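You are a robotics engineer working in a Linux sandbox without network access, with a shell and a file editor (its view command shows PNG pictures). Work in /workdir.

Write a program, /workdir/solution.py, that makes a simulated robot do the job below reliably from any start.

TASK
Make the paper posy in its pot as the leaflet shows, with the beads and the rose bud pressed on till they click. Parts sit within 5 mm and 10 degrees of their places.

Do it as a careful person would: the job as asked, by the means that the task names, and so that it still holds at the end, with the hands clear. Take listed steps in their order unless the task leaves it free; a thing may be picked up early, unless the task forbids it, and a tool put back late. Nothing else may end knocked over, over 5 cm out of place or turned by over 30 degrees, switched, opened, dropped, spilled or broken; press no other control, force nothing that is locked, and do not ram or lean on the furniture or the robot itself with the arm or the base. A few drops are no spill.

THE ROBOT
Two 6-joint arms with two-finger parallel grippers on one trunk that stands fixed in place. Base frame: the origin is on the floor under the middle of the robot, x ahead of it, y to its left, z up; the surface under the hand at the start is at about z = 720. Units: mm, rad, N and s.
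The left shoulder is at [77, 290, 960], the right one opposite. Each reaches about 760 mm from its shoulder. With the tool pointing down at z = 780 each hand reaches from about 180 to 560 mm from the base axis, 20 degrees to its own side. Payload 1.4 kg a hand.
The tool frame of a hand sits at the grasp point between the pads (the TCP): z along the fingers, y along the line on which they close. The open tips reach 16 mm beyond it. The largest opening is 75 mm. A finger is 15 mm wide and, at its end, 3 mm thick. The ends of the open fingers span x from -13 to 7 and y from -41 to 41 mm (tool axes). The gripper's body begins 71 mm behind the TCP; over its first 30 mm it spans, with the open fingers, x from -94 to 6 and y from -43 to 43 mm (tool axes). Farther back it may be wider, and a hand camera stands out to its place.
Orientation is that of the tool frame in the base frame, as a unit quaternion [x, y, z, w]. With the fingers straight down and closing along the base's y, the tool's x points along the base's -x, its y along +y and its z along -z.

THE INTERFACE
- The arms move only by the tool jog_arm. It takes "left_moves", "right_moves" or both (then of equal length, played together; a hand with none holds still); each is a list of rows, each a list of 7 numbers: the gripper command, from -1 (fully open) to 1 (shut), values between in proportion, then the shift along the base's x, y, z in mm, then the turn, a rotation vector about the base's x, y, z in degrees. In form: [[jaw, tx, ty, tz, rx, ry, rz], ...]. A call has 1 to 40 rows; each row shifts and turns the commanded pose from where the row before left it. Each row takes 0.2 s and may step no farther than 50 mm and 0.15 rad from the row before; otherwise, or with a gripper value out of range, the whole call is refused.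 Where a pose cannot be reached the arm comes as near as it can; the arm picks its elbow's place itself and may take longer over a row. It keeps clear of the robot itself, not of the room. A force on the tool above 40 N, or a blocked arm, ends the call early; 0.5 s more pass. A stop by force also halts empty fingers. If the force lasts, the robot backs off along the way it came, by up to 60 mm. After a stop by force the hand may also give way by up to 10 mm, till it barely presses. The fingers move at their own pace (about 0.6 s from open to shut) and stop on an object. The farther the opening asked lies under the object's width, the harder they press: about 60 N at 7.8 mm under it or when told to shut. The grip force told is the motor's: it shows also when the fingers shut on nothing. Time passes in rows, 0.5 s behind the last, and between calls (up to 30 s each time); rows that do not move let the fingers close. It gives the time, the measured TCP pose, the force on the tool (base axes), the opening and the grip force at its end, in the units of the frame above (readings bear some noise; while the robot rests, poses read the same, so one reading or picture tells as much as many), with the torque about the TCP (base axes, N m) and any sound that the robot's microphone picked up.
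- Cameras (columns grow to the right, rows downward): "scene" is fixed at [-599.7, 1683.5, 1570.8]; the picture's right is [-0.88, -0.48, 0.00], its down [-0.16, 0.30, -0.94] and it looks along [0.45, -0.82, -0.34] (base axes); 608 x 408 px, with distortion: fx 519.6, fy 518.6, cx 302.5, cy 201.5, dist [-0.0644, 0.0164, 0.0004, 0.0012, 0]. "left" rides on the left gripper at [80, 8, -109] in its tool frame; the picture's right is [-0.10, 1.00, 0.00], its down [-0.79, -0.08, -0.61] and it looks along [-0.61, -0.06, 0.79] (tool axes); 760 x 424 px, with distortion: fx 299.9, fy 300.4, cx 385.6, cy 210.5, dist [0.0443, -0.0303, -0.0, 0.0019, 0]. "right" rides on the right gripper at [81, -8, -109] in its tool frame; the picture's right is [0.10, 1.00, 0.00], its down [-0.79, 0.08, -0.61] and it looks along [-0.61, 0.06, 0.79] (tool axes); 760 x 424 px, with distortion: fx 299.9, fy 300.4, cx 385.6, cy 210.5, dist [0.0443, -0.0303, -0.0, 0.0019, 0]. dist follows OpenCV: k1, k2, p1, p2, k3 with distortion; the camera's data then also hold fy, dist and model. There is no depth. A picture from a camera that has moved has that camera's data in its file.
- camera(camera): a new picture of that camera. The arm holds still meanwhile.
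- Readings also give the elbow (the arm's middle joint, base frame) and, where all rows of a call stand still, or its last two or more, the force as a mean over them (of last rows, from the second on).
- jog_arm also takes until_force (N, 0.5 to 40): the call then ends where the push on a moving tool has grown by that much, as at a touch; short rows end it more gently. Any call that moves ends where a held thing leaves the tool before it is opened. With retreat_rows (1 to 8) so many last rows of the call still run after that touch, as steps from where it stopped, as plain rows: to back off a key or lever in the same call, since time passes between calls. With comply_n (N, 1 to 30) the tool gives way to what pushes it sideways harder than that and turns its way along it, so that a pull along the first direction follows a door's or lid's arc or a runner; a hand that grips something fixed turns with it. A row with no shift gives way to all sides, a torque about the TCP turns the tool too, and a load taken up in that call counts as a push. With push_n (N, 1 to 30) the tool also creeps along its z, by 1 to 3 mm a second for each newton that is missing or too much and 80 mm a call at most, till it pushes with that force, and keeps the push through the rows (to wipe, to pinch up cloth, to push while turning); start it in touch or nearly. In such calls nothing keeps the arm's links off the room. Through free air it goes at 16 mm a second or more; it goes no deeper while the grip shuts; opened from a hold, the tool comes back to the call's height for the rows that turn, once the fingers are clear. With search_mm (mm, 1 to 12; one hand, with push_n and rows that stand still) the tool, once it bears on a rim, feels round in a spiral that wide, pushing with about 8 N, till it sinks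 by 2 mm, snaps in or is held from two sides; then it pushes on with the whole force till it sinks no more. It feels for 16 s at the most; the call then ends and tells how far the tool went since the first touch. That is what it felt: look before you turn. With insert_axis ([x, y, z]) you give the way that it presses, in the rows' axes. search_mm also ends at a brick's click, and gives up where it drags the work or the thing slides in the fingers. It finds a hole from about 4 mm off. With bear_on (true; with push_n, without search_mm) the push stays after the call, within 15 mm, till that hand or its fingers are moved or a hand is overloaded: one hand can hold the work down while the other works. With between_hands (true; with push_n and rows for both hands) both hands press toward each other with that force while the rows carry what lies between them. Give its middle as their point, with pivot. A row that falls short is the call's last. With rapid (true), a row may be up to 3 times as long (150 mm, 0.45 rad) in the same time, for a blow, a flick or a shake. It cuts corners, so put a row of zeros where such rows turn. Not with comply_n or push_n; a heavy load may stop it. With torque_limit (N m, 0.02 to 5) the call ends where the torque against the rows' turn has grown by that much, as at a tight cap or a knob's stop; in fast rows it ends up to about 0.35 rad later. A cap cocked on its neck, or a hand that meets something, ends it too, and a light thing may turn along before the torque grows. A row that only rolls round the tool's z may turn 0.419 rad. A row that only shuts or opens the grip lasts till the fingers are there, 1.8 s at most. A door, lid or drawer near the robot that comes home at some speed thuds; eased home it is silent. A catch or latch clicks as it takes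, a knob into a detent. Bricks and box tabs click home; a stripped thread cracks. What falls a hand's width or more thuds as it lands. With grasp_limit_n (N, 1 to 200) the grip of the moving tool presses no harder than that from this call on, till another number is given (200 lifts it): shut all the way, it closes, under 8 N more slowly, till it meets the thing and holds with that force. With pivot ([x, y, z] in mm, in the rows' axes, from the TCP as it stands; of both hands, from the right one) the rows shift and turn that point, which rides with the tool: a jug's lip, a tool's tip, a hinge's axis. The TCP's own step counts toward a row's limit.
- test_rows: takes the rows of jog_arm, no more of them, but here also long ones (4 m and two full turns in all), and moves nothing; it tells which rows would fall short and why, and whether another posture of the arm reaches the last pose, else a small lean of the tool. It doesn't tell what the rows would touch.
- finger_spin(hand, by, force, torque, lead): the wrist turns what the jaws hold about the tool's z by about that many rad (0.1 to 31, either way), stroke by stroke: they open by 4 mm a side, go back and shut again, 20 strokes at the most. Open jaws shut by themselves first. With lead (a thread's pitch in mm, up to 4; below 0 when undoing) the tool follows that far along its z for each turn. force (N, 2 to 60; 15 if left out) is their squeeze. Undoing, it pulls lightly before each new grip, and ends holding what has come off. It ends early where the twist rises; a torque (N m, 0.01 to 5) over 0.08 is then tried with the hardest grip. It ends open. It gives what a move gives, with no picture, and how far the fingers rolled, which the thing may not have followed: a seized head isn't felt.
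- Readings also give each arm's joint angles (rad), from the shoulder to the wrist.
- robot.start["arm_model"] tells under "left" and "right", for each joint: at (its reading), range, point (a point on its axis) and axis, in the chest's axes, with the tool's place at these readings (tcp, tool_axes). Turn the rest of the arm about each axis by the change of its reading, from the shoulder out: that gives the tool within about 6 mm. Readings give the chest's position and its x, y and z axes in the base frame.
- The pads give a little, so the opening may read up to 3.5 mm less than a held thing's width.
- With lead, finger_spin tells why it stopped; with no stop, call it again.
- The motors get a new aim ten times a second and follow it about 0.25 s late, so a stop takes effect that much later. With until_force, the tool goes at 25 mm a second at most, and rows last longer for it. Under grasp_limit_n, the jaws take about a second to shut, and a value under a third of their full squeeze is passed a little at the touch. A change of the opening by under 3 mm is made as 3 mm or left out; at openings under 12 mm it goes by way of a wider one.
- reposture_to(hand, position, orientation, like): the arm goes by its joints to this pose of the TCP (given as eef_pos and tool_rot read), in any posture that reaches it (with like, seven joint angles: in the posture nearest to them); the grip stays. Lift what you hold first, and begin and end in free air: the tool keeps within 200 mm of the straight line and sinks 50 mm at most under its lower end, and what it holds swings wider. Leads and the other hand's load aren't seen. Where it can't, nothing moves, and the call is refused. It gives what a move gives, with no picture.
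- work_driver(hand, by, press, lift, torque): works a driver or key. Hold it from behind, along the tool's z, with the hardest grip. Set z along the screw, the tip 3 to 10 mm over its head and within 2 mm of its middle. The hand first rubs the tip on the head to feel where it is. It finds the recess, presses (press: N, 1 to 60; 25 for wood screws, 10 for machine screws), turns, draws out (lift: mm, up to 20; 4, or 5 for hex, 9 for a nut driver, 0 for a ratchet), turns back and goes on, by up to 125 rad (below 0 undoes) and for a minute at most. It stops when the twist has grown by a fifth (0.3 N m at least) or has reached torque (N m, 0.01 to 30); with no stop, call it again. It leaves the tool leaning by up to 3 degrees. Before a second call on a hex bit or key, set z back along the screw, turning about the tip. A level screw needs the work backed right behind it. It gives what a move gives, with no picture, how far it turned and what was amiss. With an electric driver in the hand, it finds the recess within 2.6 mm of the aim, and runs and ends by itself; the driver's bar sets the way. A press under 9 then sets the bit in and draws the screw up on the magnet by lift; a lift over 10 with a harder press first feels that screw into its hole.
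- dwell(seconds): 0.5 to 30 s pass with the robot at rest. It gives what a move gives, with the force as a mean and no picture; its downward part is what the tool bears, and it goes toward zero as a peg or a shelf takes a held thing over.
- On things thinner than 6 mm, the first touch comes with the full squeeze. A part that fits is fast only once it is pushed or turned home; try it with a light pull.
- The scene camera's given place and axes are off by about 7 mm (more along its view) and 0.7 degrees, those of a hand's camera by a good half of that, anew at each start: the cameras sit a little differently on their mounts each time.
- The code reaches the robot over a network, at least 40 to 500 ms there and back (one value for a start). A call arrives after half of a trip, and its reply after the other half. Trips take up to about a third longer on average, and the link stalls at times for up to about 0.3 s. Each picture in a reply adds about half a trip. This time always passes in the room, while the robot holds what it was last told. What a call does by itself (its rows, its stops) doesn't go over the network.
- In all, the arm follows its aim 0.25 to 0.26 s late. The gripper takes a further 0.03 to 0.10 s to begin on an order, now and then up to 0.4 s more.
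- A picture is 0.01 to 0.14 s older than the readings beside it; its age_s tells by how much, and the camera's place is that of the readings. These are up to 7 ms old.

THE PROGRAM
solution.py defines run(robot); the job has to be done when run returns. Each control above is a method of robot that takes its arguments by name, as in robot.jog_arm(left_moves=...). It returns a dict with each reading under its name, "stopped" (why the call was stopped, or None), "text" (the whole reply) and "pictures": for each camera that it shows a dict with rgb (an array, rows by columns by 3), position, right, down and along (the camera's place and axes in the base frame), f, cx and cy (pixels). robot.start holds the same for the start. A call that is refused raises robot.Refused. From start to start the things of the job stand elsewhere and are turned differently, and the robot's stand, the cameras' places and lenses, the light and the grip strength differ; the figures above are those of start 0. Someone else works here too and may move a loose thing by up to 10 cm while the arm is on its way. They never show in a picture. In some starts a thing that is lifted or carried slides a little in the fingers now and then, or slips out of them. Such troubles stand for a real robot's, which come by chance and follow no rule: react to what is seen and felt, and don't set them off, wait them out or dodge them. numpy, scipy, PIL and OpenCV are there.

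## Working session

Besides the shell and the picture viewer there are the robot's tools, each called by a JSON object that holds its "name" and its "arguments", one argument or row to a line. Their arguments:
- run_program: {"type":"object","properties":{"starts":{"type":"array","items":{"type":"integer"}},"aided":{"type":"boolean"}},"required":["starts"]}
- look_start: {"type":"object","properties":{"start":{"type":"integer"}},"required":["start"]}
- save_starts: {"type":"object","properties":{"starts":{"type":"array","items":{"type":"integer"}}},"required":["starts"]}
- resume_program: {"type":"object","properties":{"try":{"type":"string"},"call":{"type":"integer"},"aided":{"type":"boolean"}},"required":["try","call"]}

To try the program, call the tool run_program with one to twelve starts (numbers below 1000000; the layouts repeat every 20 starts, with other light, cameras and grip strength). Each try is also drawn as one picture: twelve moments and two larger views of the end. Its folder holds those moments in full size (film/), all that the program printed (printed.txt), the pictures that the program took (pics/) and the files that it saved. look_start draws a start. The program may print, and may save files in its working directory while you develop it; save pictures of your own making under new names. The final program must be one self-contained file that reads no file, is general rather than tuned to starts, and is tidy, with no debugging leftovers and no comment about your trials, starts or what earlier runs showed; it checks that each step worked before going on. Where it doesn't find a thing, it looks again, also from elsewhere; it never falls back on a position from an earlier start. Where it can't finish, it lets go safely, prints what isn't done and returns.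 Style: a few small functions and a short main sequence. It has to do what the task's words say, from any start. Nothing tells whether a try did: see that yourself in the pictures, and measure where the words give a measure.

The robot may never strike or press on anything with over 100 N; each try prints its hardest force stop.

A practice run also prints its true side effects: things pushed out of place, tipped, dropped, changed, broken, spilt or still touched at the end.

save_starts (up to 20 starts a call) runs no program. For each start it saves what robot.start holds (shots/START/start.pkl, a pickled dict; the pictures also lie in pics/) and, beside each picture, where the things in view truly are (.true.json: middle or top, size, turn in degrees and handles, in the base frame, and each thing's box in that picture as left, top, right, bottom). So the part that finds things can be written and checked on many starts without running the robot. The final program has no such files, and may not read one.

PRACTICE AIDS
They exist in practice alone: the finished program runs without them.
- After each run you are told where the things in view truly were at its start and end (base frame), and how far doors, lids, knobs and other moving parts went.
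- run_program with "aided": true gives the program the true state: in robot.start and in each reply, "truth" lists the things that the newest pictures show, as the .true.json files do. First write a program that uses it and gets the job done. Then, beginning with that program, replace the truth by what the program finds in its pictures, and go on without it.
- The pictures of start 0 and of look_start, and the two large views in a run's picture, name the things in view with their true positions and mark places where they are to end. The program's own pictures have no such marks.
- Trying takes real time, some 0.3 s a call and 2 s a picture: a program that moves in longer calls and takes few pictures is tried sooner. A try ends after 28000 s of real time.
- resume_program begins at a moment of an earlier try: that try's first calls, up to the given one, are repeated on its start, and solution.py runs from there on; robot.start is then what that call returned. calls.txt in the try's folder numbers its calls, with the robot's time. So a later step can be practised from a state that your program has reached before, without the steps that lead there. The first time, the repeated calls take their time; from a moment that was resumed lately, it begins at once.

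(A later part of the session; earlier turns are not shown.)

```bash
cd /workdir && cat dev/src/e_calibrate.py dev/src/f_space.py
```

```text
# ---------------------------------------------------------------- calibration

def find_fingers(arm, views):
    """Sets the camera's mount by the open fingers, which stand still in all views. Returns how sure it is."""
    still = dict(views[0].picture, rgb=np.median([view.raw for view in views], axis=0))
    tips = Shape(*[((boxes([FINGER[0] * [1, 1, 0, 0, 1], *FINGER[:3]]) + 37.5 * Y) * [1, side, 1], DARK) for side in (1, -1)])
    sighting = (tips, View(still, arm.given_mount), lambda x: arm.given_mount @ inverse(nudge(arm.given_mount, x)), ())
    fit = max((Fit([sighting], MOUNT_SPREAD, (12, 8, 5, 3, 2, 1.5), np.r_[guess, 0, 0, 0])
               for guess in (np.zeros(3), *np.eye(3) * 6, *np.eye(3) * -6)), key=Fit.support)
    arm.errors[2] = fit.x
    return fit.spread + np.diag([0.3, 0.3, 0.3, 0.002, 0.002, 0.002]) ** 2


def features(view):
    grey = cv2.cvtColor(view.raw, cv2.COLOR_RGB2GRAY)
    points, looks = cv2.SIFT_create(1200, contrastThreshold=0.02).detectAndCompute(grey, view.free)
    if len(points) < 20:
        return np.zeros((1, 2)), np.zeros((1, 128), np.float32), np.ones(1)
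    return (view.slopes([np.subtract(point.pt, 0.25) for point in points]), np.sqrt(looks / looks.sum(1, keepdims=True)),
            np.array([point.size for point in points]))


def matches(one, other):
    alike = one[1] @ other[1].T
    rows, best = np.arange(len(alike)), alike.argmax(1)
    mutual, first = alike.argmax(0)[best] == rows, alike[rows, best]
    alike[rows, best] = 0
    pairs = np.c_[rows, best][mutual & (1 - first < 0.55 * (1 - alike.max(1)))]
    if len(pairs) < 16:
        return pairs[:0]
    _, fits = cv2.findEssentialMat(one[0][pairs[:, 0]], other[0][pairs[:, 1]], np.eye(3), cv2.RANSAC, 0.999, 0.7 / 300)
    return pairs[fits[:, 0] > 0] if fits is not None and fits.sum() >= 14 else pairs[:0]


def landmarks(views):
    """Points seen in three views or more, and for each sighting of one: its view, its point, its slopes, its weight."""
    found = [features(view) for view in views]
    first = np.cumsum([0] + [len(f[0]) for f in found])
    links = np.concatenate([matches(found[i], found[j]) + first[[i, j]]
                            for i, j in itertools.combinations(range(len(views)), 2)])
    track = connected_components(coo_matrix((np.ones(len(links)), links.T), (first[-1],) * 2), directed=False)[1]
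    slopes, sizes = (np.concatenate([f[k] for f in found]) for k in (0, 2))
    source = np.repeat(np.arange(len(views)), np.diff(first))
    cameras = np.array([view.camera for view in views])[source]
    rays = unit(np.einsum("nij,nj->ni", cameras[:, :3, :3], np.c_[slopes, np.ones(len(slopes))]))
    points, members = [], []
    for number in np.flatnonzero(np.bincount(track) >= 3):
        seen = np.flatnonzero(track == number)
        across, eyes = np.eye(3) - rays[seen, :, None] * rays[seen, None], cameras[seen, :3, 3]
        if len(set(source[seen])) == len(seen) and np.linalg.eigvalsh(across.mean(0))[0] > 0.008:
            point = np.linalg.solve(across.sum(0), np.einsum("nij,nj->i", across, eyes))
            if 100 < ((point - eyes) * rays[seen]).sum(1).min() < 900:
                points.append(point)
                members.append(seen)
    if len(points) < 100:
        raise Trouble("the cameras see too little to calibrate the arms")
    seen = np.concatenate(members)
    which = np.repeat(np.arange(len(points)), [len(m) for m in members])
    return np.array(points), (source[seen], which, slopes[seen], 1 / (1 + (sizes[seen] / 5) ** 2))


def place_view(view, wobble=0.0):
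    arm = view.arm
    view.tool = arm.tool_at(arm.true_joints(*view.posture) + wobble)
    view.camera = view.tool @ arm.mount
    return view.camera


def camera_slopes(view, wobble):
    """How the view's camera moves with each of its arm's errors."""
    camera, errors, columns = place_view(view, wobble), view.arm.errors.reshape(-1), []
    for k in range(len(errors)):
        errors[k] += 1e-5
        columns.append(twist_between(camera, place_view(view, wobble)) / 1e-5)
        errors[k] -= 1e-5
    view.camera = camera
    return np.transpose(columns)


def normal_equations(cameras, points, sightings, scale):
    """Least squares of the sightings with the points solved out: matrix and gradient for the cameras' twists, a
    function that gives the points' step from these twists, and the errors in pixels."""
    source, which, slopes, weight = sightings
    axes, away = cameras[source, :3, :3], points[which] - cameras[source, :3, 3]
    p = np.einsum("nji,nj->ni", axes, away)
    error = 300 * (p[:, :2] / p[:, 2:] - slopes)
    miss = np.linalg.norm(error, axis=1)
    root = np.sqrt(weight / (1 + (miss / scale) ** 2))[:, None] / max(scale / 2, 0.5)
    by_point = axes.transpose(0, 2, 1)
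    by_point = (by_point[:, :2] - (p[:, :2] / p[:, 2:])[..., None] * by_point[:, 2:]) * (300 * root / p[:, 2:])[..., None]
    by_camera = np.concatenate([-by_point, np.cross(by_point, away[:, None])], 2)
    rows, count = np.arange(error.size + 1), len(error)
    a = bsr_matrix((by_camera, source, rows[:count + 1]), (2 * count, 6 * len(cameras)))
    b = bsr_matrix((by_point, which, rows[:count + 1]), (2 * count, 3 * len(points)))
    blocks = np.tile(np.eye(3) * 1e-6, (len(points), 1, 1))
    np.add.at(blocks, which, by_point.transpose(0, 2, 1) @ by_point)
    solve = bsr_matrix((np.linalg.inv(blocks), rows[:len(points)], rows[:len(points) + 1]))
    error, mixed = (error * root).ravel(), (b.T @ a).toarray()
    alone, along = solve @ (b.T @ error), solve @ mixed
    return ((a.T @ a).toarray() - mixed.T @ along, a.T @ error - mixed.T @ alone,
            lambda twists: -(alone + along @ twists).reshape(-1, 3), miss)


def calibrate(robot, views):
    """Finds the errors of both arms, by making all views agree on the landmarks that they share."""
    spreads = []
    for arm, foot in ((robot.right, 1e-3), (robot.left, 1)):
        mount = find_fingers(arm, [view for view in views if view.arm is arm])
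        spreads += [np.eye(6) * (2.5 * DEG) ** 2, np.diag(0.3 * SAG + 0.02 * DEG) ** 2, mount,
                    np.diag(foot * np.repeat([15, 0.7 * DEG], 3)) ** 2]
    for view in views:
        place_view(view)
        view.jaws = gripper(75).triangles(view.tool)
    points, sightings = landmarks(views)
    prior = np.linalg.inv(block_diag(*spreads, np.eye(6 * len(views)) * (0.05 * DEG) ** 2))
    x = np.zeros(len(prior))
    for scale in np.r_[np.geomspace(30, 0.5, 9), 0.5, 0.5]:
        slope = np.zeros((len(views), 6, len(x)))
        for k, view in enumerate(views):
            own, first = camera_slopes(view, x[48 + 6 * k:][:6]), 24 * robot.arms.index(view.arm)
            slope[k, :, first:first + 24], slope[k, :, 48 + 6 * k:54 + 6 * k] = own, own[:, :6]
        slope = slope.reshape(-1, len(x))
        matrix, gradient, follow, miss = normal_equations(np.array([v.camera for v in views]), points, sightings, scale)
        step = -np.linalg.solve(slope.T @ matrix @ slope + prior, slope.T @ gradient + prior @ x)
        x, points = x + step, points + follow(slope @ step)
        for arm, change in zip(robot.arms, step[:48].reshape(2, 4, 6)):
            arm.errors += change
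    if np.median(miss) > 0.8:
        raise Trouble("the views of the two arms don't agree")
    for k, view in enumerate(views):
        place_view(view, x[48 + 6 * k:][:6])
        view.jaws = gripper(75).triangles(view.tool)
    note("calibrated", len(points), len(miss), np.median(miss), x[48:].reshape(-1, 6).std(0) / DEG)
    return points


MOUNT_SPREAD = np.repeat([5, 0.4 * DEG], 3)




# ---------------------------------------------------------------- free space

def balls(a, b, radius):
    count = int(np.linalg.norm(np.subtract(b, a)) / (1.3 * radius)) + 2
    return np.c_[np.linspace(a, b, count), np.full(count, radius)]


LINK_BALLS = [(1, balls((0, 0, 60), (0, 0, 264), 40)), (2, balls((0, 0, 60), (245, 0, 60), 36)),
              (3, balls((0, 0, 0), (70, 0, -20), 34)), (3, balls((45, 0, -74), (70, 0, -74), 38))]


@functools.lru_cache(None)
def hand_balls(side, opening):
    """Balls (x, y, z, radius) that fill the hand, in the tool's frame."""
    rows = [balls((-81, y, -73), (-5, y, -73), 14) for y in (-41, -20, 0, 20, 41)]
    rows += [balls((-44, 0, -100), (-44, 0, -175), 35), balls((-10, 0, -123), (70, 0, -123), 13),
             balls((86, -16 * side, -120), (86, 0, -120), 22)]
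    z = FINGER[0, 4] - 1
    while z > -60:
        back, front, inner, outer = (np.interp(-z, -FINGER[:, 4], column) for column in FINGER.T[:4])
        r = (outer - inner) / 2
        rows += [balls((back + r, y, z), (front - r, y, z), r) for y in np.array([1, -1]) * (opening / 2 + inner + r)]
        z -= max(1.3 * r, 3)
    return np.concatenate(rows)


def arm_balls(arm, joints, opening, carried=np.zeros((0, 3))):
    """Centres (posture, ball, xyz) and radii of the balls that fill an arm and what it carries."""
    chain = arm.footing @ frames(arm.side, np.atleast_2d(joints))
    groups = [*LINK_BALLS, (6, hand_balls(arm.side, round(opening))), (6, np.c_[carried, np.ones(len(carried))])]
    centres = [group[:, :3] @ chain[:, k, :3, :3].transpose(0, 2, 1) + chain[:, k, None, :3, 3] for k, group in groups]
    return np.concatenate(centres, 1), np.concatenate([group[:, 3] for _, group in groups])


def block(frame, low, high):
    return inverse(frame @ pose(np.add(low, high) / 2)), np.subtract(high, low) / 2


def furniture(bench, leaflet):
    """Blocks for the two walls, the leaflets, the card rack and the robot's trunk."""
    return [block(bench, (-600, -500, -50), (400, -420, 900)), block(bench, (299, -500, -50), (400, 900, 900)),
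            block(leaflet, (0, -217, 0), (120, 217, 310)),
            block(bench @ shift(x=88) @ about(Y, 30), (0, 400, 0), (120, 900, 310)),
            block(bench, (-162, 358, 0), (96, 510, 30)), block(bench, (-162, 375, 0), (96, 510, 190)),
            block(np.eye(4), (-300, -390, 0), (140, 390, 905))]


class Space:
    """Tells how far an arm keeps from the table, the furniture, the given points of things and the other arm."""

    def __init__(self, bench, blocks, points, other=None, postures=()):
        self.level, self.blocks, self.clouds = inverse(bench)[2], blocks, [(cKDTree(points), 0)]
        if other is not None:
            centres, radii = arm_balls(other, np.array([other.joints, *postures]), other.opening, other.carried)
            around = unit(grid_of(*[(-1, 0, 1)] * 3).reshape(-1, 3))
            self.clouds.append((cKDTree((centres[:, :, None] + radii[:, None, None] * around).reshape(-1, 3)), 28))

    def gap(self, arm, joints, opening, carried=np.zeros((0, 3)), most=15.0):
        """The least distance for each posture, less what has to be kept from furniture and arm; at most most."""
        centres, radii = arm_balls(arm, joints, opening, carried)
        gaps = np.minimum((centres @ self.level[:3] + self.level[3] - radii).min(1), most)
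        for frame, half in self.blocks:
            outside = abs(carry(frame, centres)) - half
            distance = np.linalg.norm(np.maximum(outside, 0), axis=2) + np.minimum(outside.max(2), 0)
            gaps = np.minimum(gaps, (distance - radii - np.minimum(radii, 8)).min(1))
        for tree, keep in self.clouds:
            for group in (radii < 7, radii >= 7):
                rest = gaps > -5
                distance = tree.query(centres[rest][:, group], distance_upper_bound=radii[group].max() + keep + most)[0]
                gaps[rest] = np.minimum(gaps[rest], (distance - radii[group]).min(1) - keep)
        return gaps

    def rate(self, arm, tools, opening):
        """The gap and the joints' slack for an array of tool poses; the gap is -9 where the slack is too small."""
        joints = arm.reach(tools)
        slack = arm.slack(joints)
        gaps, usable = np.full(slack.shape, -9.0), slack > 0.06
        if usable.any():
            distinct, back = np.unique(joints[usable].round(4), axis=0, return_inverse=True)
            gaps[usable] = np.concatenate([self.gap(arm, part, opening) for part in
                                           np.array_split(distinct, len(distinct) // 400 + 1)])[back.ravel()]
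        return gaps, slack


def sweep(arm, corners, step=22.0):
    """Postures along straight lines in joint space, about step mm apart at the hand and slower at the end."""
    path = []
    for a, b in zip(corners, corners[1:]):
        tools = arm.tool_at(np.linspace(a, b, 9))
        moves = np.array([twist_between(s, t) for s, t in zip(tools, tools[1:])])
        length = 8 * max(np.linalg.norm(moves[:, :3], axis=1).max(), 210 * np.linalg.norm(moves[:, 3:], axis=1).max(),
                         150 * abs(b - a).max() / 8)
        count = int(length / step) + 1
        shares = np.arange(1, count + 1) / count
        if count > 1 or length > step / 3:
            shares = np.r_[shares[:-1], 1 - 0.5 / count, 1 - 0.15 / count, 1]
        path += list(a + np.outer(shares, b - a))


def straight(arm, a, b, step=5.0):
    """Postures that take the tool along a straight line from pose a to pose b."""
    twist = twist_between(a, b)
    count = int(max(np.linalg.norm(twist[:3]), 200 * np.linalg.norm(twist[3:])) / step) + 1
    return arm.reach(np.array([nudge(a, twist * share) for share in np.arange(1, count + 1) / count]))


def aimed(place, yaw, pitch, lean=0):
    """A tool pose that heads yaw degrees to the left, pitch forward from straight down and leans sideways."""
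    return pose(place) @ about(Z, yaw) @ about(Y, -pitch) @ about(X, lean) @ DOWN


def home(arm):
    return arm.reach(aimed((270, -300 * arm.side, 1020), 0, 15))


def detours(arm, joints):
    """The posture itself and postures round it, the nearest first: lifted, drawn back along the tool, bent anyhow."""
    tool = arm.tool_at(joints)
    inward = unit((foot_of(arm.side) - tool)[:3, 3] * [1, 1, 0])
    steps = [up * Z + near * inward - back * tool[:3, 2]
             for up, near, back in itertools.product((0, 50, 120, 220), (0, 60, 140), (0, 60))]
    options = arm.reach(np.array([pose(step) @ tool for step in sorted(steps, key=np.linalg.norm)]))
    bends = np.random.default_rng(0).normal(size=(60, 6)) * np.linspace(0.1, 0.6, 60)[:, None]
    options = np.r_[options[1:], joints + bends + np.linspace(0, 0.6, 60)[:, None] * (home(arm) - joints)]
    return [joints, *options[arm.slack(options) > 0.05]]


def route(space, arm, goal):
    """A clear path of postures to the goal, or None."""
    ends, hand = np.array([arm.joints, goal]), (arm.opening, arm.carried)
    gaps = space.gap(arm, ends, *hand)

    def clear(a, b):
        fine = sweep(arm, [a, b], 9.0)
        away = np.linalg.norm(arm.tool_at(fine)[:, None, :3, 3] - arm.tool_at(ends)[:, :3, 3], axis=2)
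        needed = np.minimum((gaps - 1.5 + 0.1 * away).min(1), 14)
        return all((space.gap(arm, fine[k::4], *hand) >= needed[k::4]).all() for k in range(min(len(fine), 4)))

    if clear(*ends):
        return sweep(arm, ends)
    firsts, lasts = ([*itertools.islice((way for way in detours(arm, end) if way is end or clear(end, way)), 5)] for end in ends)
    for middle in ([], [home(arm)]):
        for i, j in sorted(itertools.product(range(len(firsts)), range(len(lasts))), key=sum):
            corners = [firsts[i], *middle, lasts[j]]
            if all(clear(a, b) for a, b in zip(corners, corners[1:])):
                return sweep(arm, [*ends[:1][:i], *corners, *ends[1:][:j]])
    return None


# Where each hand looks from at first, for the right one: place, yaw, pitch and lean. The left one's are mirrored.
SURVEY = [((250, -300, 1000), 0, 0, 0), ((290, -300, 975), -35, 5, -12), ((400, -300, 985), -25, 22, -15),
          ((480, -270, 985), 20, 28, 10), ((410, -190, 1020), 55, 18, 0), ((330, -130, 965), -20, -8, 12),
          ((470, -80, 965), -10, 30, -10), ((470, -20, 950), 50, 32, 18), ((340, -10, 925), 85, -6, -14),
          ((290, -90, 1010), 25, 28, -22), ((260, -150, 945), 60, 12, 22)]


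def survey(robot):
    views = []
    for arm in robot.arms:
        robot.follow(arm, sweep(arm, [arm.joints, home(arm)]))
    for arm in robot.arms:
        for (x, y, z), yaw, pitch, lean in SURVEY:
            tool = aimed((x, y * arm.side, z), yaw * arm.side, pitch, lean * arm.side)
            robot.follow(arm, sweep(arm, [arm.joints, arm.reach(tool)]), rest=2)
            views.append(robot.look(arm))
        robot.follow(arm, sweep(arm, [arm.joints, home(arm)]))
    return views
```

```bash
cd /workdir && cat dev/src/g_find.py
```

```text
# ---------------------------------------------------------------- finding the things

class Thing:
    """A part or fixture that rides on its parent: the bench, a hand or another part. A loose part has a colour to find
    it by, and lies as rest tells in about one of its turns."""

    def __init__(self, things, name, shape, colour=None, turns=(0,), rest=np.eye(4)):
        things.append(self)
        self.name, self.form, self.colour, self.turns, self.rest = name, shape, colour, turns, rest
        self.shape, self.things = shape, things
        self.parent = self.local = self.hinge = self.give = self.last = None
        self.height = shape.corners[:, 2].max()
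        self.middle = Z * self.height / 2
        self.radius = np.linalg.norm(shape.corners - self.middle, axis=1).max()

    def attach(self, parent, place, give=(0,) * 6, hinge=None):
        """give tells by how many mm and degrees it may be off, along and about the axes of the hinge."""
        self.parent, self.local = parent, place if parent is None else inverse(parent.pose) @ place
        self.hinge = self.local if hinge is None else inverse(parent.pose) @ hinge
        self.give = give * IN_DEGREES
        return self

    def family(self):
        """The thing and all that rides on it."""
        return [self, *[rider for thing in self.things if thing.parent is self and thing.local is not None for rider in thing.family()]]

    def lose(self):
        self.last, self.local, self.shape = self.last if self.pose is None else self.pose, None, self.form

    @property
    def pose(self):
        """None while it isn't known."""
        if self.parent is None or self.local is None:
            return self.local
        outer = self.parent.pose
        return None if outer is None else outer @ self.local

    @property
    def centre(self):
        return carry(self.pose, self.middle)


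def level_map(views, colour, frame, xs, ys, known=()):
    """How much of a colour the views see at each point of a grid in the frame's plane, apart from known things."""
    points = carry(frame, grid_of(xs, ys, [0.0])[:, :, 0])
    total, weight = 0, 0.5
    for view in views:
        pixels, free = view.project(points), view.free.copy()
        for corners in known:
            outline = view.project(corners[view.depth(corners) > 30])
            if len(outline) > 2:
                hull = np.int32(cv2.convexHull(np.float32(outline)))
                cv2.polylines(cv2.fillConvexPoly(free, hull, 0), [hull], True, 0, 4)
        stain = np.min(view.rgb, 0) + 5 if colour == PALE else view.maps[colour] / np.float32(255)
        value, free = np.moveaxis(sample([stain, free], pixels), -1, 0)
        seen = free * view.holds(pixels) * (view.depth(points) > 60) * 300 / np.linalg.norm(points - view.eye, axis=2)
        if colour == PALE and seen.any():
            value = np.clip(np.log(value / np.median(value[seen > 0])), -0.3, 0.9)
        total, weight = total + value * seen, weight + seen
    return total / weight


def peaks(scores, apart, count):
    tops = np.argwhere((scores == cv2.dilate(scores, np.ones((apart, apart)))) & (scores > 0.05))
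    return tops[np.argsort(-scores[tuple(tops.T)])][:count]


def best_views(views, point, count, screens_for=lambda view: ()):
    """The nearest views that show the point."""
    around = point + np.r_[np.eye(3), -np.eye(2, 3)] * 8
    near = sorted(views, key=lambda view: np.linalg.norm(view.eye - point))
    shown = (view for view in near if view.depth(point) > 50 and view.holds(view.project(point), 12)
             and hidden(view, around, screens_for(view)).mean() < 0.5)
    return list(itertools.islice(shown, count))


LEAF_PLACES = [shift(0, y, 6) for y in (-134, -200, -266)]
STEM_PLACES = [shift(0, y, 6) for y in (175, 225, 275, 125)]
RACKED = [(LEAF, t) for t in LEAF_PLACES] + list(zip([SHORT_STEM] * 3 + [LONG_STEM], STEM_PLACES))


def find_bench(views):
    """The pose of the bench, by the row of leaves and stems and by their racks."""
    xs, ys = np.arange(330, 700, 3.0), np.arange(-650, 480, 3.0)
    green = cv2.GaussianBlur(level_map(views, GREEN, shift(z=TABLE + 62), xs, ys), (0, 0), 1)
    guesses = grid_of(np.arange(400, 630, 3.0), np.arange(-300, 100, 3.0), np.arange(-10, 10.1, 1) * DEG).reshape(-1, 3)
    scores = 0
    for _, t in RACKED:
        x, y = guesses[:, 0] - t[1, 3] * np.sin(guesses[:, 2]), guesses[:, 1] + t[1, 3] * np.cos(guesses[:, 2])
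        scores = scores + np.sqrt(green[np.int32((x - xs[0]) / 3 + 0.5), np.int32((y - ys[0]) / 3 + 0.5)])
    x, y, yaw = guesses[scores.argmax()]
    rough = shift(x, y, TABLE) @ turn(Z * yaw)
    sightings = [(shape, view, lambda x, t=t: nudge(rough, x) @ t, ()) for shape, t in RACKED
                 for view in best_views(views, carry(rough @ t, 60 * Z), 4)]
    sigma = np.repeat([15, 1.5 * DEG], 3)
    fit = max((Fit(sightings, sigma, (9, 5, 3), [0, 0, z, 0, 0, 0]) for z in (-14, 0, 14)), key=Fit.support)
    sightings += [(RACKS, view, lambda x: nudge(rough, x), ()) for view in views]
    fit = Fit(sightings, sigma, (3, 2, 1.5), fit.x)
    note("bench", nudge(rough, fit.x)[:3, 3], fit.x[3:] / DEG, fit.support())
    if fit.support() < 0.2:
        raise Trouble("the racks weren't found")
    return nudge(rough, fit.x)


def find_leaflet(bench, views, landmarks):
    """The pose of the leaflet's foot (x into the sheet, z up along it), by its print and its white edge."""
    x, y, z = carry(inverse(bench), landmarks).T
    terms, ahead = np.c_[np.ones(len(y)), y, z], (x > 60) & (x < 290) & (abs(y) < 300) & (z > 10)
    weight = ahead * 1.0
    for _ in range(20):
        plane = np.linalg.lstsq(terms * weight[:, None], x * weight, rcond=None)[0]
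        weight = ahead / np.hypot(1, (terms @ plane - x) / 2)
    sheet = bench @ shift(plane[0]) @ turn(-Z * np.arctan(plane[1])) @ turn(Y * np.arctan(plane[2]))
    ys = np.arange(-400, 400, 3.0)
    white = level_map(views, PALE, sheet @ about(Y, -90), np.arange(6, 40, 3.0), ys).mean(0)
    return sheet @ shift(y=ys[70 + np.convolve(white, np.ones(141), "valid").argmax()])


def band_shade(place, view):
    """How much lighter a bud's top half is than its foot half: below 0 if it lies so, for the top has a dark band."""
    across = np.cross(Z, carry(inverse(place), view.eye))
    spots = grid_of([-3, 0, 3], [5, 7, 9, 11, 16, 18, 20, 22])
    points = 8 * unit(np.cross(across, Z)) + spots[..., :1] * unit(across) + spots[..., 1:] * Z
    red = sample(view.rgb[:1], view.project(carry(place, points))) + 1
    return np.log(red[:, 4:].mean() / red[:, :4].mean())


class Scene:
    """The bench and all things on it."""

    def __init__(self, robot, views, landmarks):
        self.robot, self.bench = robot, find_bench(views)
        self.leaflet = find_leaflet(self.bench, views, landmarks)
        self.things = []
        new = functools.partial(Thing, self.things)
        self.racks = new("racks", RACKS).attach(None, self.bench)
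        racked = [new("leaf" if shape is LEAF else "stem", shape).attach(self.racks, self.bench @ t, RACKED_GIVE)
                  for shape, t in RACKED]
        self.leaves, self.stems, self.long_stem = racked[:3], racked[3:6], racked[6]
        self.pot = new("pot", POT, GREEN, range(0, 120, 15))
        self.cups = [new("large cup", LARGE_CUP, RED, (0, 36)), new("middle cup", MIDDLE_CUP, RED, (0, 36)),
                     new("small cup", SMALL_CUP, RED, (0, 45))]
        self.bud = new("bud", BUD, RED, (0, 45, 90, 135), ON_ITS_SIDE)
        self.calyx = new("calyx", CALYX, GREEN, (0, 24, 48))
        self.flowers = [new("star flower", FLOWER, PALE, (0, 20, 40)) for _ in range(3)]
        self.beads = [new("bead", BEAD, YELLOW) for _ in range(3)]
        self.loose = self.things[self.things.index(self.pot):]

    def placed(self, without=()):
        return [thing for thing in self.things if thing.pose is not None and thing not in without]

    def standing(self, without=()):
        """The things that are in no hand, apart from these and what rides on them."""
        held = [arm.held for arm in self.robot.arms if arm.held is not None]
        return self.placed([rider for thing in (*without, *held) for rider in thing.family()])

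    def space(self, without=(), other=None, postures=()):
        points = np.concatenate([carry(thing.pose, thing.shape.skin) for thing in self.standing(without)])
        return Space(self.bench, furniture(self.bench, self.leaflet), points, other, postures)

    def way_to(self, thing):
        """The direction from which a thing is taken."""
        return (self.bench if thing.parent is self.racks else thing.pose)[:3, 2]

    def lay(self, thing, place):
        thing.attach(self.racks, place, LYING_GIVE, pose(carry(place, thing.middle), self.bench[:3, :3]))

    def screens(self, view, point, radius, without=()):
        """The triangles of the things that may stand between a view and a ball round the point."""
        line, found = point - view.eye, [LEAFLET.triangles(self.leaflet)]
        for thing in self.placed(without):
            nearest = view.eye + line * np.clip((thing.centre - view.eye) @ line / (line @ line), 0, 1)
            if np.linalg.norm(thing.centre - nearest) < thing.radius + radius:
                found.append(thing.shape.triangles(thing.pose))
        return found

    def fit_lying(self, thing, views, spot):
        """The pose and support of the thing if it lies about this spot (x, y) of the bench."""
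        def place(x):
            return self.bench @ shift(*(spot + x[:2]), x[2]) @ turn(Z * x[3]) @ thing.rest

        def screens(view):
            return self.screens(view, centre, thing.radius, [thing])

        centre = carry(place(np.zeros(4)), thing.middle)
        sightings = [(thing.shape, view, place, screens(view)) for view in best_views(views, centre, 6, screens)]
        if not sightings:
            return None, 0.0
        sigma = [8, 8, 0.5, 3]
        fit = max((Fit(sightings[:3], sigma, (7, 4, 2), [0, 0, 0, angle * DEG]) for angle in thing.turns), key=Fit.support)
        fit = Fit(sightings, sigma, (3, 1.5), fit.x)
        if thing is self.bud and sum(band_shade(place(fit.x), view) for _, view, _, _ in sightings[:3]) > 0:
            fit = Fit(sightings, sigma, (3, 1.5), fit.x + [0, 0, 0, np.pi])
        return place(fit.x), fit.support()

    def spots(self, thing, views, count):
        """Where on the bench the views show the thing's colour, apart from the things that are known."""
        xs, ys = np.arange(-240, 290, 3.0), np.arange(-410, 355, 3.0)
        height = 62 if thing is self.pot else carry(thing.rest, thing.middle)[2]
        known = [carry(other.pose, other.shape.corners) for other in self.placed([thing, self.racks])]
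        known += [*carry(self.bench, RACKS.corners).reshape(2, -1, 3), carry(self.leaflet, LEAFLET_FACE)]
        scores = level_map(views, thing.colour, self.bench @ shift(z=height), xs, ys, known)
        scores = cv2.GaussianBlur(scores, (0, 0), thing.radius / 9)
        if thing.colour == PALE:
            ring = cv2.circle(np.zeros((25, 25), np.uint8), (12, 12), 11, 1)
            scores = scores - (cv2.dilate(scores, ring) + cv2.filter2D(scores, -1, ring / ring.sum())) / 2
        places = grid_of(xs, ys)
        return places[tuple(peaks(scores, 9, count).T)]

    def find(self, thing, views):
        """Looks for a loose thing anywhere on the table, and tells whether it was found."""
        place, support = None, 0.0
        thing.lose()
        for spot in self.spots(thing, views, 7):
            place, support = max((place, support), self.fit_lying(thing, views, spot), key=lambda fit: fit[1])
            if support > 1.5 * SURE and thing.colour != RED:
                break
        note(thing.name, None if place is None else np.round(place[:2, 3]), support)
        if support > SURE and thing is self.pot and thing.last is not None:
            place = max((place @ about(Z, angle) for angle in (0, 120, 240)), key=lambda t: t[:3, 0] @ thing.last[:3, 0])
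        if support > SURE:
            self.lay(thing, place)
        return support > SURE

    def level(self, views):
        """Sets the height and the tilt of the bench by the parts that lie on it."""
        things = [thing for thing in self.placed() if thing in self.loose]
        for thing in things:
            thing.give = np.array([3, 3, 3, 0, 0, 6]) * IN_DEGREES
            self.refine([thing], best_views(views, thing.centre, 8), (3, 2, 1.5))
        feet = np.array([(thing.local @ inverse(thing.rest))[:3, 3] for thing in things] + [(0, -200, 0), (0, 200, 0)])
        terms, weight = np.c_[np.ones(len(feet)), feet[:, :2]], np.ones(len(feet))
        for _ in range(5):
            plane = np.linalg.lstsq(terms * weight[:, None], feet[:, 2] * weight, rcond=None)[0]
            weight = 1 / np.hypot(1, (terms @ plane - feet[:, 2]) / 0.7)
        note("level", plane[0], plane[1:] / DEG, terms @ plane - feet[:, 2])
        self.bench = self.racks.local = self.bench @ shift(z=plane[0]) @ turn([plane[2], -plane[1], 0])
        for thing, foot in zip(things, feet):
            self.lay(thing, self.bench @ shift(z=-foot[2]) @ thing.local)

    def refine(self, things, views, spans=(5, 3, 2, 1.5), loosen=1.0):
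        """Fits the things to the views, as far as they give. Returns each one's support."""
        gives = np.concatenate([thing.give * loosen for thing in things] + [[0.4] * 3] * len(views))
        free = gives > 0

        def spread(x):
            full = np.zeros(len(gives))
            full[free] = x
            return full

        def local(thing, x):
            return thing.hinge @ displace(spread(x)[6 * things.index(thing):][:6]) @ inverse(thing.hinge) @ thing.local

        parents = {thing: thing.parent.pose for thing in things}

        def place(thing, x):
            return (place(thing.parent, x) if thing.parent in things else parents[thing]) @ local(thing, x)

        sightings = [(thing.shape, view, lambda x, t=thing, k=k: pose(spread(x)[6 * len(things) + 3 * k:][:3]) @ place(t, x),
                      self.screens(view, thing.centre, thing.radius, [thing]))
                     for thing in things for k, view in enumerate(views)]
        fit = Fit(sightings, gives[free], spans)
        for thing in things:
            thing.local = local(thing, fit.x)
        return [fit.support(slice(k * len(views), (k + 1) * len(views))) for k in range(len(things))]

    def search(self, thing, views, twists, enough=1.0):
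        """Fits a thing from each of these twists (mm and degrees, in its hinge's axes) till the support is enough."""
        first, best = thing.local, (-1.0, thing.local)
        for twist in twists:
            thing.local = thing.hinge @ displace(twist * IN_DEGREES) @ inverse(thing.hinge) @ first
            best = max(best, (*self.refine([thing], views, (7, 4, 2, 1.5)), thing.local), key=lambda fit: fit[0] - 0.05 * (fit is not best))
            if best[0] > enough:
                break
        support, thing.local = best
        return support

    @contextlib.contextmanager
    def imagined(self):
        """Takes back whatever is done to the things meanwhile."""
        states = [dict(vars(thing)) for thing in self.things]
        try:
            yield
        finally:
            for thing, state in zip(self.things, states):
                vars(thing).update(state)


TABLE, SURE = 720, 0.3
ON_ITS_SIDE = shift(-13.6, 0, 8.3) @ about(Y, 90)
RACKED_GIVE, LYING_GIVE = (0.8, 0.8, 0.4, 0.25, 0.25, 0.2), (2.5, 2.5, 0.5, 0, 0, 6)
LEAFLET = Shape((boxes([(0, 3, -210, 210, 0), (0, 3, -210, 210, 300)]), PALE))
LEAFLET_FACE = grid_of([-4], np.linspace(-223, 223, 12), np.linspace(0, 310, 9)).reshape(-1, 3)
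```

```bash
cd /workdir && cat dev/src/h_plan.py dev/src/j_job.py
```

```text
# ---------------------------------------------------------------- planning

class Grip:
    """The ways to take a part: with its point contact between the fingers and depth mm from their tips, at any of
    the turns and tilts. The part is width mm wide there and is squeezed with force N."""

    def __init__(self, contact, width, force, depth, turns, tilts, frame=np.eye(4), floor=99.0, flips=(0,)):
        self.width, self.force, self.soft, options = width, force, force < 8, []
        for spin, flip, tilt in itertools.product(turns, flips, tilts):
            reach = min(depth, (floor - 1 - 6 * np.sin(abs(tilt) * DEG)) / np.cos(tilt * DEG))
            tool = frame @ about(Z, spin) @ pose(contact) @ about(Z, flip) @ about(Y, -tilt) @ DOWN @ shift(z=reach - 15)
            options.append((tool, abs(tilt)))
        self.tools, self.tilts = map(np.array, zip(*options))


ANY_TURN, TILTS = range(0, 360, 15), (-25, -12, 0, 10, 20, 28, 35)
STEEP_TILTS = (*TILTS, 45, 55, -38, -50)
GRIPS = {
    POT: Grip((0, 0, 81), 11.6, 60, 4, ANY_TURN, (0, 15, 30, 42)),
    LEAF: Grip((0, 0, 72), 2, 25, 9, (90, 270), (*STEEP_TILTS, 65, -65)),
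    SHORT_STEM: Grip((0, 0, 85), 3.6, 40, 9, ANY_TURN, STEEP_TILTS, floor=10),
    LONG_STEM: Grip((0, 0, 118), 3.6, 40, 11, ANY_TURN, STEEP_TILTS, floor=16),
    FLOWER: Grip((0, 0, 16.5), 47.4, 3, 8, range(30, 390, 60), TILTS, floor=16),
    CALYX: Grip((8.2, 0, 9), 50.2, 3, 6, range(0, 360, 72), TILTS, floor=9, flips=(0, 180)),
    LARGE_CUP: Grip((0, 0, 20), 56, 3, 5, ANY_TURN, TILTS),
    MIDDLE_CUP: Grip((0, 0, 19), 42, 3, 5, ANY_TURN, TILTS),
    SMALL_CUP: Grip((0, 0, 18), 28.6, 3, 5, ANY_TURN, TILTS),
    BEAD: Grip((0, 0, 6), 15.2, 45, 3.2, ANY_TURN, TILTS[:-1], floor=5.5),
    BUD: Grip((5, 0, 8.3), 16.6, 15, 5, (0,), (-25, -12, 0, 10, 20, 28, 35, 42), inverse(ON_ITS_SIDE), 8.3, (0, 180))}
BUD_FROM_ABOVE = Grip((0, 0, 22), 16.6, 35, 3, ANY_TURN, TILTS[1:-2])
LIFT, SET_DOWN = 42, (10, 25, 42)


class Seat:
    """Where a part belongs: on its host at this pose, in one of the spins. Its foot meets the host entry mm higher,
    and it is let go higher by one of the drops."""

    def __init__(self, host, local, entry, drops=(1,), spins=ANY_TURN, clicks=False):
        self.host, self.local, self.entry, self.drops, self.spins, self.clicks = host, local, entry, drops, spins, clicks
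        self.clicked = False

    @property
    def pose(self):
        return self.host.pose @ self.local

    def goals(self, drop):
        return np.array([self.pose @ shift(z=drop) @ about(Z, spin) for spin in self.spins])

    def offset(self, thing):
        """How far the thing's foot is beside and above the seat, and by how many degrees it leans."""
        within = inverse(self.pose) @ thing.pose
        return np.linalg.norm(within[:2, 3]), within[2, 3], angle_between(within[:3, 2], Z)


class Plan:
    """An arm, its grip, the tool's pose in the part's frame, the opening to come with and the part's pose at its goal."""

    def __init__(self, arm, grip, hold, opening, goal, merit):
        self.arm, self.grip, self.hold, self.opening, self.goal, self.merit = arm, grip, hold, opening, goal, merit


def ease(space, arm, tools, opening, way, lengths):
    """How freely the hand gets to each of these poses, coming down the given way; below 0 where it can't."""
    gaps, slack = space.rate(arm, tools, opening)
    score = np.where(gaps > 0.2, np.minimum(gaps + 4.5, 8), -9)
    for length in lengths:
        live = score > 0
        moved = tools[live]
        moved[:, :3, 3] += length * np.broadcast_to(way, (*tools.shape[:-2], 3))[live]
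        gaps, spare = space.rate(arm, moved, opening)
        score[live], slack[live] = np.minimum(score[live], np.where(gaps > 0.5, gaps + 1, -9)), np.minimum(slack[live], spare)
    return np.where(score > 0, score + 12 * np.minimum(slack, 0.3), -9)


def picks(scene, thing, arm, grip, spare=(18, 9)):
    """The holds that the arm can take on the thing: for each, how freely and with what opening."""
    if arm.held is not None or isinstance(thing.parent, Arm) and thing.pose is not None:
        own = slice(int(arm.held is thing))
        return (inverse(thing.pose) @ arm.tool if arm.held is thing else arm.tool)[None][own], np.full(1, 12.0)[own], np.full(1, arm.opening)[own]
    merits, openings = np.full((1, len(grip.tools)), 12.0), np.minimum(grip.width + np.array(spare), 75)
    if thing.pose is not None:
        merits = np.array([ease(scene.space(), arm, thing.pose @ grip.tools, opening, scene.way_to(thing), SET_DOWN) - 2 * k
                           for k, opening in enumerate(openings)])
    usable = merits.max(0) > 0
    return grip.tools[usable], (merits.max(0) - 0.05 * grip.tilts)[usable], openings[merits.argmax(0)][usable]


def plan_move(scene, thing, goals, way=None, lengths=SET_DOWN, grip=None):
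    """The best way to take a thing and to let it go at one of the goals, which it nears down the way; or None. A
    thing whose pose isn't known counts as free to take."""
    grip, space, best = grip or GRIPS[thing.form], scene.space([thing]), None
    for arm in scene.robot.arms:
        holds, merits, openings = picks(scene, thing, arm, grip)
        if not len(holds):
            continue
        puts = ease(space, arm, goals @ holds[:, None], min(grip.width + 5, 75), scene.bench[:3, 2] if way is None else way, lengths)
        merit = np.minimum(merits[:, None], puts) + 0.4 * merits[:, None] + 0.2 * puts
        k, g = np.unravel_index(np.where(puts > 0, merit, -99).argmax(), merit.shape)
        if puts[k, g] > 0 and (best is None or merit[k, g] > best.merit):
            best = Plan(arm, grip, holds[k], openings[k], goals[g], merit[k, g])
    return best


def plan_fit(scene, thing, seat):
    """The best way to bring a thing to its seat, with as little drop as the fingers leave room for; or None."""
    plans = []
    for drop in seat.drops:
        plan = plan_move(scene, thing, seat.goals(drop), seat.pose[:3, 2], (8, 20, seat.entry + 20 - drop))
        if plan is not None:
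            plan.merit -= 0.5 * (drop - seat.drops[0])
            plans.append(plan)
            if plan.merit > FAIR:
                break
    return max(plans, key=lambda plan: plan.merit, default=None)


def merit_of(plan):
    return -50 if plan is None else plan.merit


def pair_off(scene, things, seats):
    """The pairs of thing and seat that are easiest all told, each with its plan; the easiest pair comes first."""
    plans = {(thing, seat): plan_fit(scene, thing, seat) for thing in things for seat in seats}
    pairs = max((list(zip(things, order)) for order in itertools.permutations(seats)),
                key=lambda pairs: sum(min(merit_of(plans[pair]), FAIR) + 0.1 * merit_of(plans[pair]) for pair in pairs))
    return [(*pair, plans[pair]) for pair in sorted(pairs, key=lambda pair: -merit_of(plans[pair]))]


FAIR = 13


@functools.lru_cache(None)
def attitudes():
    return np.array([aimed((0, 0, 0), *angles) for angles in
                     itertools.product(range(-165, 181, 15), range(-24, 73, 12), (-50, -25, 0, 25, 50))])


def viewpoints(arm, point, distances):
    """Tool poses from which the hand's camera shows the point clear of the fingers, and the camera's places."""
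    rays = unit(np.array([(x, y, 1) for x, y in ((0, -0.36), (-0.5, -0.36), (0.5, -0.36))])) @ arm.mount[:3, :3].T
    offsets = np.array([arm.mount[:3, 3] + distance * ray for distance in distances for ray in rays])
    tools = np.repeat(attitudes()[:, None], len(offsets), 1)
    tools[..., :3, 3] = point - np.einsum("aij,oj->aoi", attitudes()[:, :3, :3], offsets)
    tools = tools.reshape(-1, 4, 4)
    tools = tools[arm.slack(arm.reach(tools)) > 0.1]
    return tools, (tools @ arm.mount)[:, :3, 3]


def plan_view(scene, arm, marks, cost, without=(), postures=(), distances=(150, 190, 240, 300)):
    """Postures, the best first, from which the arm sees the marks while the other arm takes the given postures; cost
    rates the directions from the marks to the eye."""
    other, point = scene.robot.other(arm), np.mean(marks, 0)
    tools, eyes = viewpoints(arm, point, distances)
    joints = arm.reach(tools)
    costs = cost(unit(eyes - point)) + np.linalg.norm(eyes - point, axis=1) / 100 + 0.25 * abs(joints - arm.joints).max(1)
    order = np.argsort(costs)[:1200]
    order = order[scene.space((), other, postures).gap(arm, joints[order], arm.opening) > 13]
    blinds = [gripper(round(other.opening)).triangles(other.tool_at([*postures, other.joints][0])), LEAFLET.triangles(scene.leaflet)]
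    blinds = np.concatenate(blinds + [thing.shape.triangles(thing.pose) for thing in scene.placed(without)
                                      if np.linalg.norm(thing.centre - point) < thing.radius + 150])
    for mark in marks if len(order) else ():
        costs[order] += 6 / len(marks) * (cast(blinds, mark, unit(eyes[order] - mark))[0] < distances[0])
    return joints[order[np.argsort(costs[order])]]


def distance_from(arm, places):
    return np.linalg.norm((places - foot_of(arm.side)[:3, 3])[..., :2], axis=-1)


def room_on_table(scene, without):
    """Level poses all over the table, and how far each is from the table's edge, the furniture and the things."""
    spots = grid_of(np.arange(-225, 100, 10.0), np.arange(-390, 350, 10.0)).reshape(-1, 2)
    points = np.concatenate([carry(inverse(scene.bench) @ thing.pose, thing.shape.skin[::4])
                             for thing in scene.standing(without)])
    x, y = spots.T
    room = np.min([cKDTree(points[:, :2]).query(spots)[0], x + 245, 80 - x, y + 400, 345 - y], axis=0)
    return np.array([scene.bench @ shift(*spot) for spot in spots]), room


def spread_out(places, costs, apart, count):
    """The cheapest places, each that far from the cheaper ones."""
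    costs = costs.copy()
    for _ in range(count):
        if np.isfinite(costs.min()):
            place = places[costs.argmin()]
            costs[np.linalg.norm(places[:, :3, 3] - place[:3, 3], axis=1) < apart] = np.inf
            yield place


def plan_relay(scene, thing, seats, clear_of):
    """A plan that sets a loose part down away from the point clear_of, where it can be taken to one of the seats."""
    takers = [arm for arm in scene.robot.arms if len(picks(scene, thing, arm, GRIPS[thing.form])[0])]
    if not takers:
        return None
    places, room = room_on_table(scene, [thing])
    spots = places[:, :3, 3]
    reach = np.min([distance_from(arm, spots) for arm in takers], axis=0)
    costs = abs(reach - 370) + 0.5 * abs(distance_from(scene.robot.right, spots) - 370) - 4 * np.minimum(room - thing.radius, 45)
    costs[(room < thing.radius + 12) | (np.linalg.norm((spots - clear_of)[:, :2], axis=1) < POSY_RADIUS)] = np.inf
    for place in spread_out(places, costs, 45, 16):
        heading = np.arctan2(*(foot_of(1)[:3, 3] - place[:3, 3])[1::-1]) / DEG
        turns = (heading - 20, heading, heading + 20) if thing is scene.bud else ANY_TURN
        plan = plan_move(scene, thing, np.array([place @ about(Z, angle) @ thing.rest for angle in turns]))
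        with scene.imagined():
            if plan is not None:
                scene.lay(thing, plan.goal)
                if not seats or any(plan_fit(scene, thing, seat) for seat in seats):
                    return plan
    return None


POSY_RADIUS = 135


# ---------------------------------------------------------------- the job

def steps_of(scene):
    """The leaflet's steps in their order: for each, the parts and their seats."""
    def socket(mouth, spins=ANY_TURN):
        return Seat(scene.pot, mouth @ shift(z=-22), 22, spins=spins)

    def pin(stem, height, drops, **more):
        return Seat(stem, shift(z=height), stem.height - height, drops, **more)

    rose = zip([scene.calyx, *scene.cups], (102, 105.5, 109.5, 113.5), ((2, 5, 8), (2, 5, 8), (4, 7, 10, 13), (4, 7, 9, 11)))
    return [(scene.leaves, [socket(mouth, (0, 180)) for mouth in FLAT_SOCKETS]),
            (scene.stems, [socket(mouth) for mouth in ROUND_SOCKETS]),
            (scene.flowers, [pin(stem, 75, (1.5, 3, 5), spins=range(0, 360, 60)) for stem in scene.stems]),
            (scene.beads, [pin(stem, 80, (1,), clicks=True) for stem in scene.stems]),
            ([scene.long_stem], [socket(MIDDLE_SOCKET)]),
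            *[([thing], [pin(scene.long_stem, height, drops)]) for thing, height, drops in rose],
            ([scene.bud], [pin(scene.long_stem, 117.5, (5, 7, 9), clicks=True)])]


def rehearse(scene, steps):
    """Seats the parts in thought, and tells whether the hands can do that."""
    for things, seats in steps:
        loose = things[0] in scene.loose
        for thing, seat, plan in [(*pair, None) for pair in zip(things, seats)] if loose else pair_off(scene, things, seats):
            if loose:
                thing.lose()
                plan = plan_fit(scene, thing, seat)
            note("    rehearse", thing.name, merit_of(plan), plan and plan.arm.name)
            if merit_of(plan) < 9:
                return False
            thing.attach(seat.host, seat.pose)
    return True


def choose_pot_place(scene, steps):
    """Where the pot is to stand: near the robot, with a round socket facing the right arm."""
    places, room = room_on_table(scene, scene.loose)
    spots, right, left = places[:, :3, 3], *scene.robot.arms
    crowd = sum(1 - ramp(np.linalg.norm((spots - thing.centre)[:, :2], axis=1), 90, 130) for thing in scene.loose[1:])
    costs = abs(distance_from(right, spots) - 380) + np.maximum(distance_from(left, spots) - 520, 0) + 20 * crowd
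    costs += 2 * np.maximum(370 - spots[:, 0], 0) - np.minimum(room, 100)
    for place in spread_out(places, np.where(room > 65, costs, np.inf), 25, 20):
        outward = inverse(scene.bench)[:3, :3] @ (place - foot_of(1))[:3, 3]
        place = place @ turn(Z * np.arctan2(outward[1], outward[0])) @ about(Z, 60)
        note("  pot place", place[:2, 3])
        with scene.imagined():
            for thing in scene.loose:
                thing.lose()
            scene.lay(scene.pot, place)
            for leaf, seat in zip(*steps[0]):
                leaf.attach(scene.pot, seat.pose)
            if rehearse(scene, steps[1:4]):
                return place
    raise Trouble("there is no place for the pot")


def recover(scene):
    """After trouble: notes what has slipped from the fingers, and draws the hands back."""
    robot = scene.robot
    for arm in robot.arms:
        thing = arm.held
        robot.jog(arm, [[arm.jaw, 0, 0, 0, 0, 0, 0]] * 5)
        if thing is not None and not grips(arm, arm.grip):
            thing.lose()
            arm.held = None
        if arm.held is not scene.pot:
            arm.push = np.zeros(3)
        if arm.held is None and arm.jaw > 0.99:
            robot.open(arm, min(arm.opening + 14, 75))
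        if abs(arm.joints - home(arm)).max() > 0.1:
            back = arm.tool @ shift(z=-30) if arm.held is None else arm.tool @ pose(30 * arm.held.local[:3, 2])
            path = straight(arm, arm.tool, back)
            robot.follow(arm, [arm.joints, *path[arm.slack(path) > 0]])


def persist(scene, things, action):
    """Repeats an action till it tells that its work is done, finding first what is lost."""
    for _ in range(TRIES):
        try:
            for thing in [scene.pot, *things]:
                if thing.pose is None:
                    seek(scene, thing)
            if action():
                return
        except Trouble as trouble:
            note("TROUBLE", trouble)
            with contextlib.suppress(Trouble):
                recover(scene)
    raise Trouble(f"the {things[0].name} isn't done after {TRIES} tries")


TRIES = 9


def make_room(scene, thing):
    """Moves a part that lies where the posy is to stand or would be shut in by it; tells whether it is clear."""
    spot = scene.pot_place[:3, 3]
    if np.linalg.norm((thing.centre - spot)[:2]) > POSY_RADIUS - 20 and thing.parent is scene.racks:
        return True
    shift_to(scene, thing, plan_relay(scene, thing, (), spot))
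    return False


def pot_stands_right(scene):
    twists = [twist_between(scene.pot.pose, scene.pot_place @ about(Z, angle)) / IN_DEGREES for angle in (0, 120, 240)]
    return min(map(np.linalg.norm, twists)) < 15 and scene.pot.parent is scene.racks


def turn_pot(scene, thing, seat):
    """Stands the pot at its place, turned so that the part can be brought to this seat."""
    goals = []
    for angle in (0, 120, 240):
        with scene.imagined():
            scene.lay(scene.pot, scene.pot_place @ about(Z, angle))
            goals.append((merit_of(plan_fit(scene, thing, seat)), scene.pot.pose))
    best = max(merit for merit, _ in goals)
    plan = plan_move(scene, scene.pot, np.array([goal for merit, goal in goals if merit > min(best - 1, FAIR)]))
    if plan is None and isinstance(thing.parent, Arm):
        put_back(scene, thing.parent)
    else:
        shift_to(scene, scene.pot, plan)


def seated(thing, seat):
    if thing.parent is not seat.host or thing.pose is None:
        return False
    aside, height, lean = seat.offset(thing)
    return aside < 3 and abs(height) < 3 and lean < 8 and seat.clicked == seat.clicks


def seat_part(scene, thing, seat):
    """Does the next thing that brings the part to its seat, and tells whether it is there."""
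    if thing.parent is seat.host:
        push_home(scene, thing, seat)
        return seated(thing, seat)
    plan = plan_fit(scene, thing, seat)
    if thing in scene.leaves and (merit_of(plan) < FAIR or not pot_stands_right(scene)):
        turn_pot(scene, thing, seat)
    elif thing in scene.loose and merit_of(plan) < 8:
        shift_to(scene, thing, plan_relay(scene, thing, [seat], scene.pot.centre))
    elif plan is not None:
        fit_on(scene, thing, seat, plan)
    elif isinstance(thing.parent, Arm):
        put_back(scene, thing.parent)
    else:
        turn_pot(scene, thing, seat)
    return seated(thing, seat)


def do_step(scene, things, seats):
    while left := [thing for thing in things if not any(seated(thing, seat) for seat in seats)]:
        checkpoint(scene)
        persist(scene, left, lambda: True)
        free = [seat for seat in seats if not any(seated(thing, seat) for thing in things)]
        thing, seat, _ = pair_off(scene, left, free)[0]
        persist(scene, [thing], functools.partial(seat_part, scene, thing, seat))


def look_round(robot):
    """Calibrates the arms and finds everything."""
    views = survey(robot)
    scene = Scene(robot, views, calibrate(robot, views))
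    for thing in [thing for thing in scene.loose if not scene.find(thing, views)]:
        seek(scene, thing, views)
    scene.level(views)
    return scene


def make_posy(scene):
    steps = scene.steps
    if not hasattr(scene, "pot_place"):
        scene.pot_place = choose_pot_place(scene, steps)
        checkpoint(scene)
    if not any(leaf.parent is scene.pot for leaf in scene.leaves):
        for thing in scene.loose[1:]:
            persist(scene, [thing], functools.partial(make_room, scene, thing))
    for things, seats in steps:
        do_step(scene, things, seats)
    for arm in scene.robot.arms:
        park(scene, arm)
```

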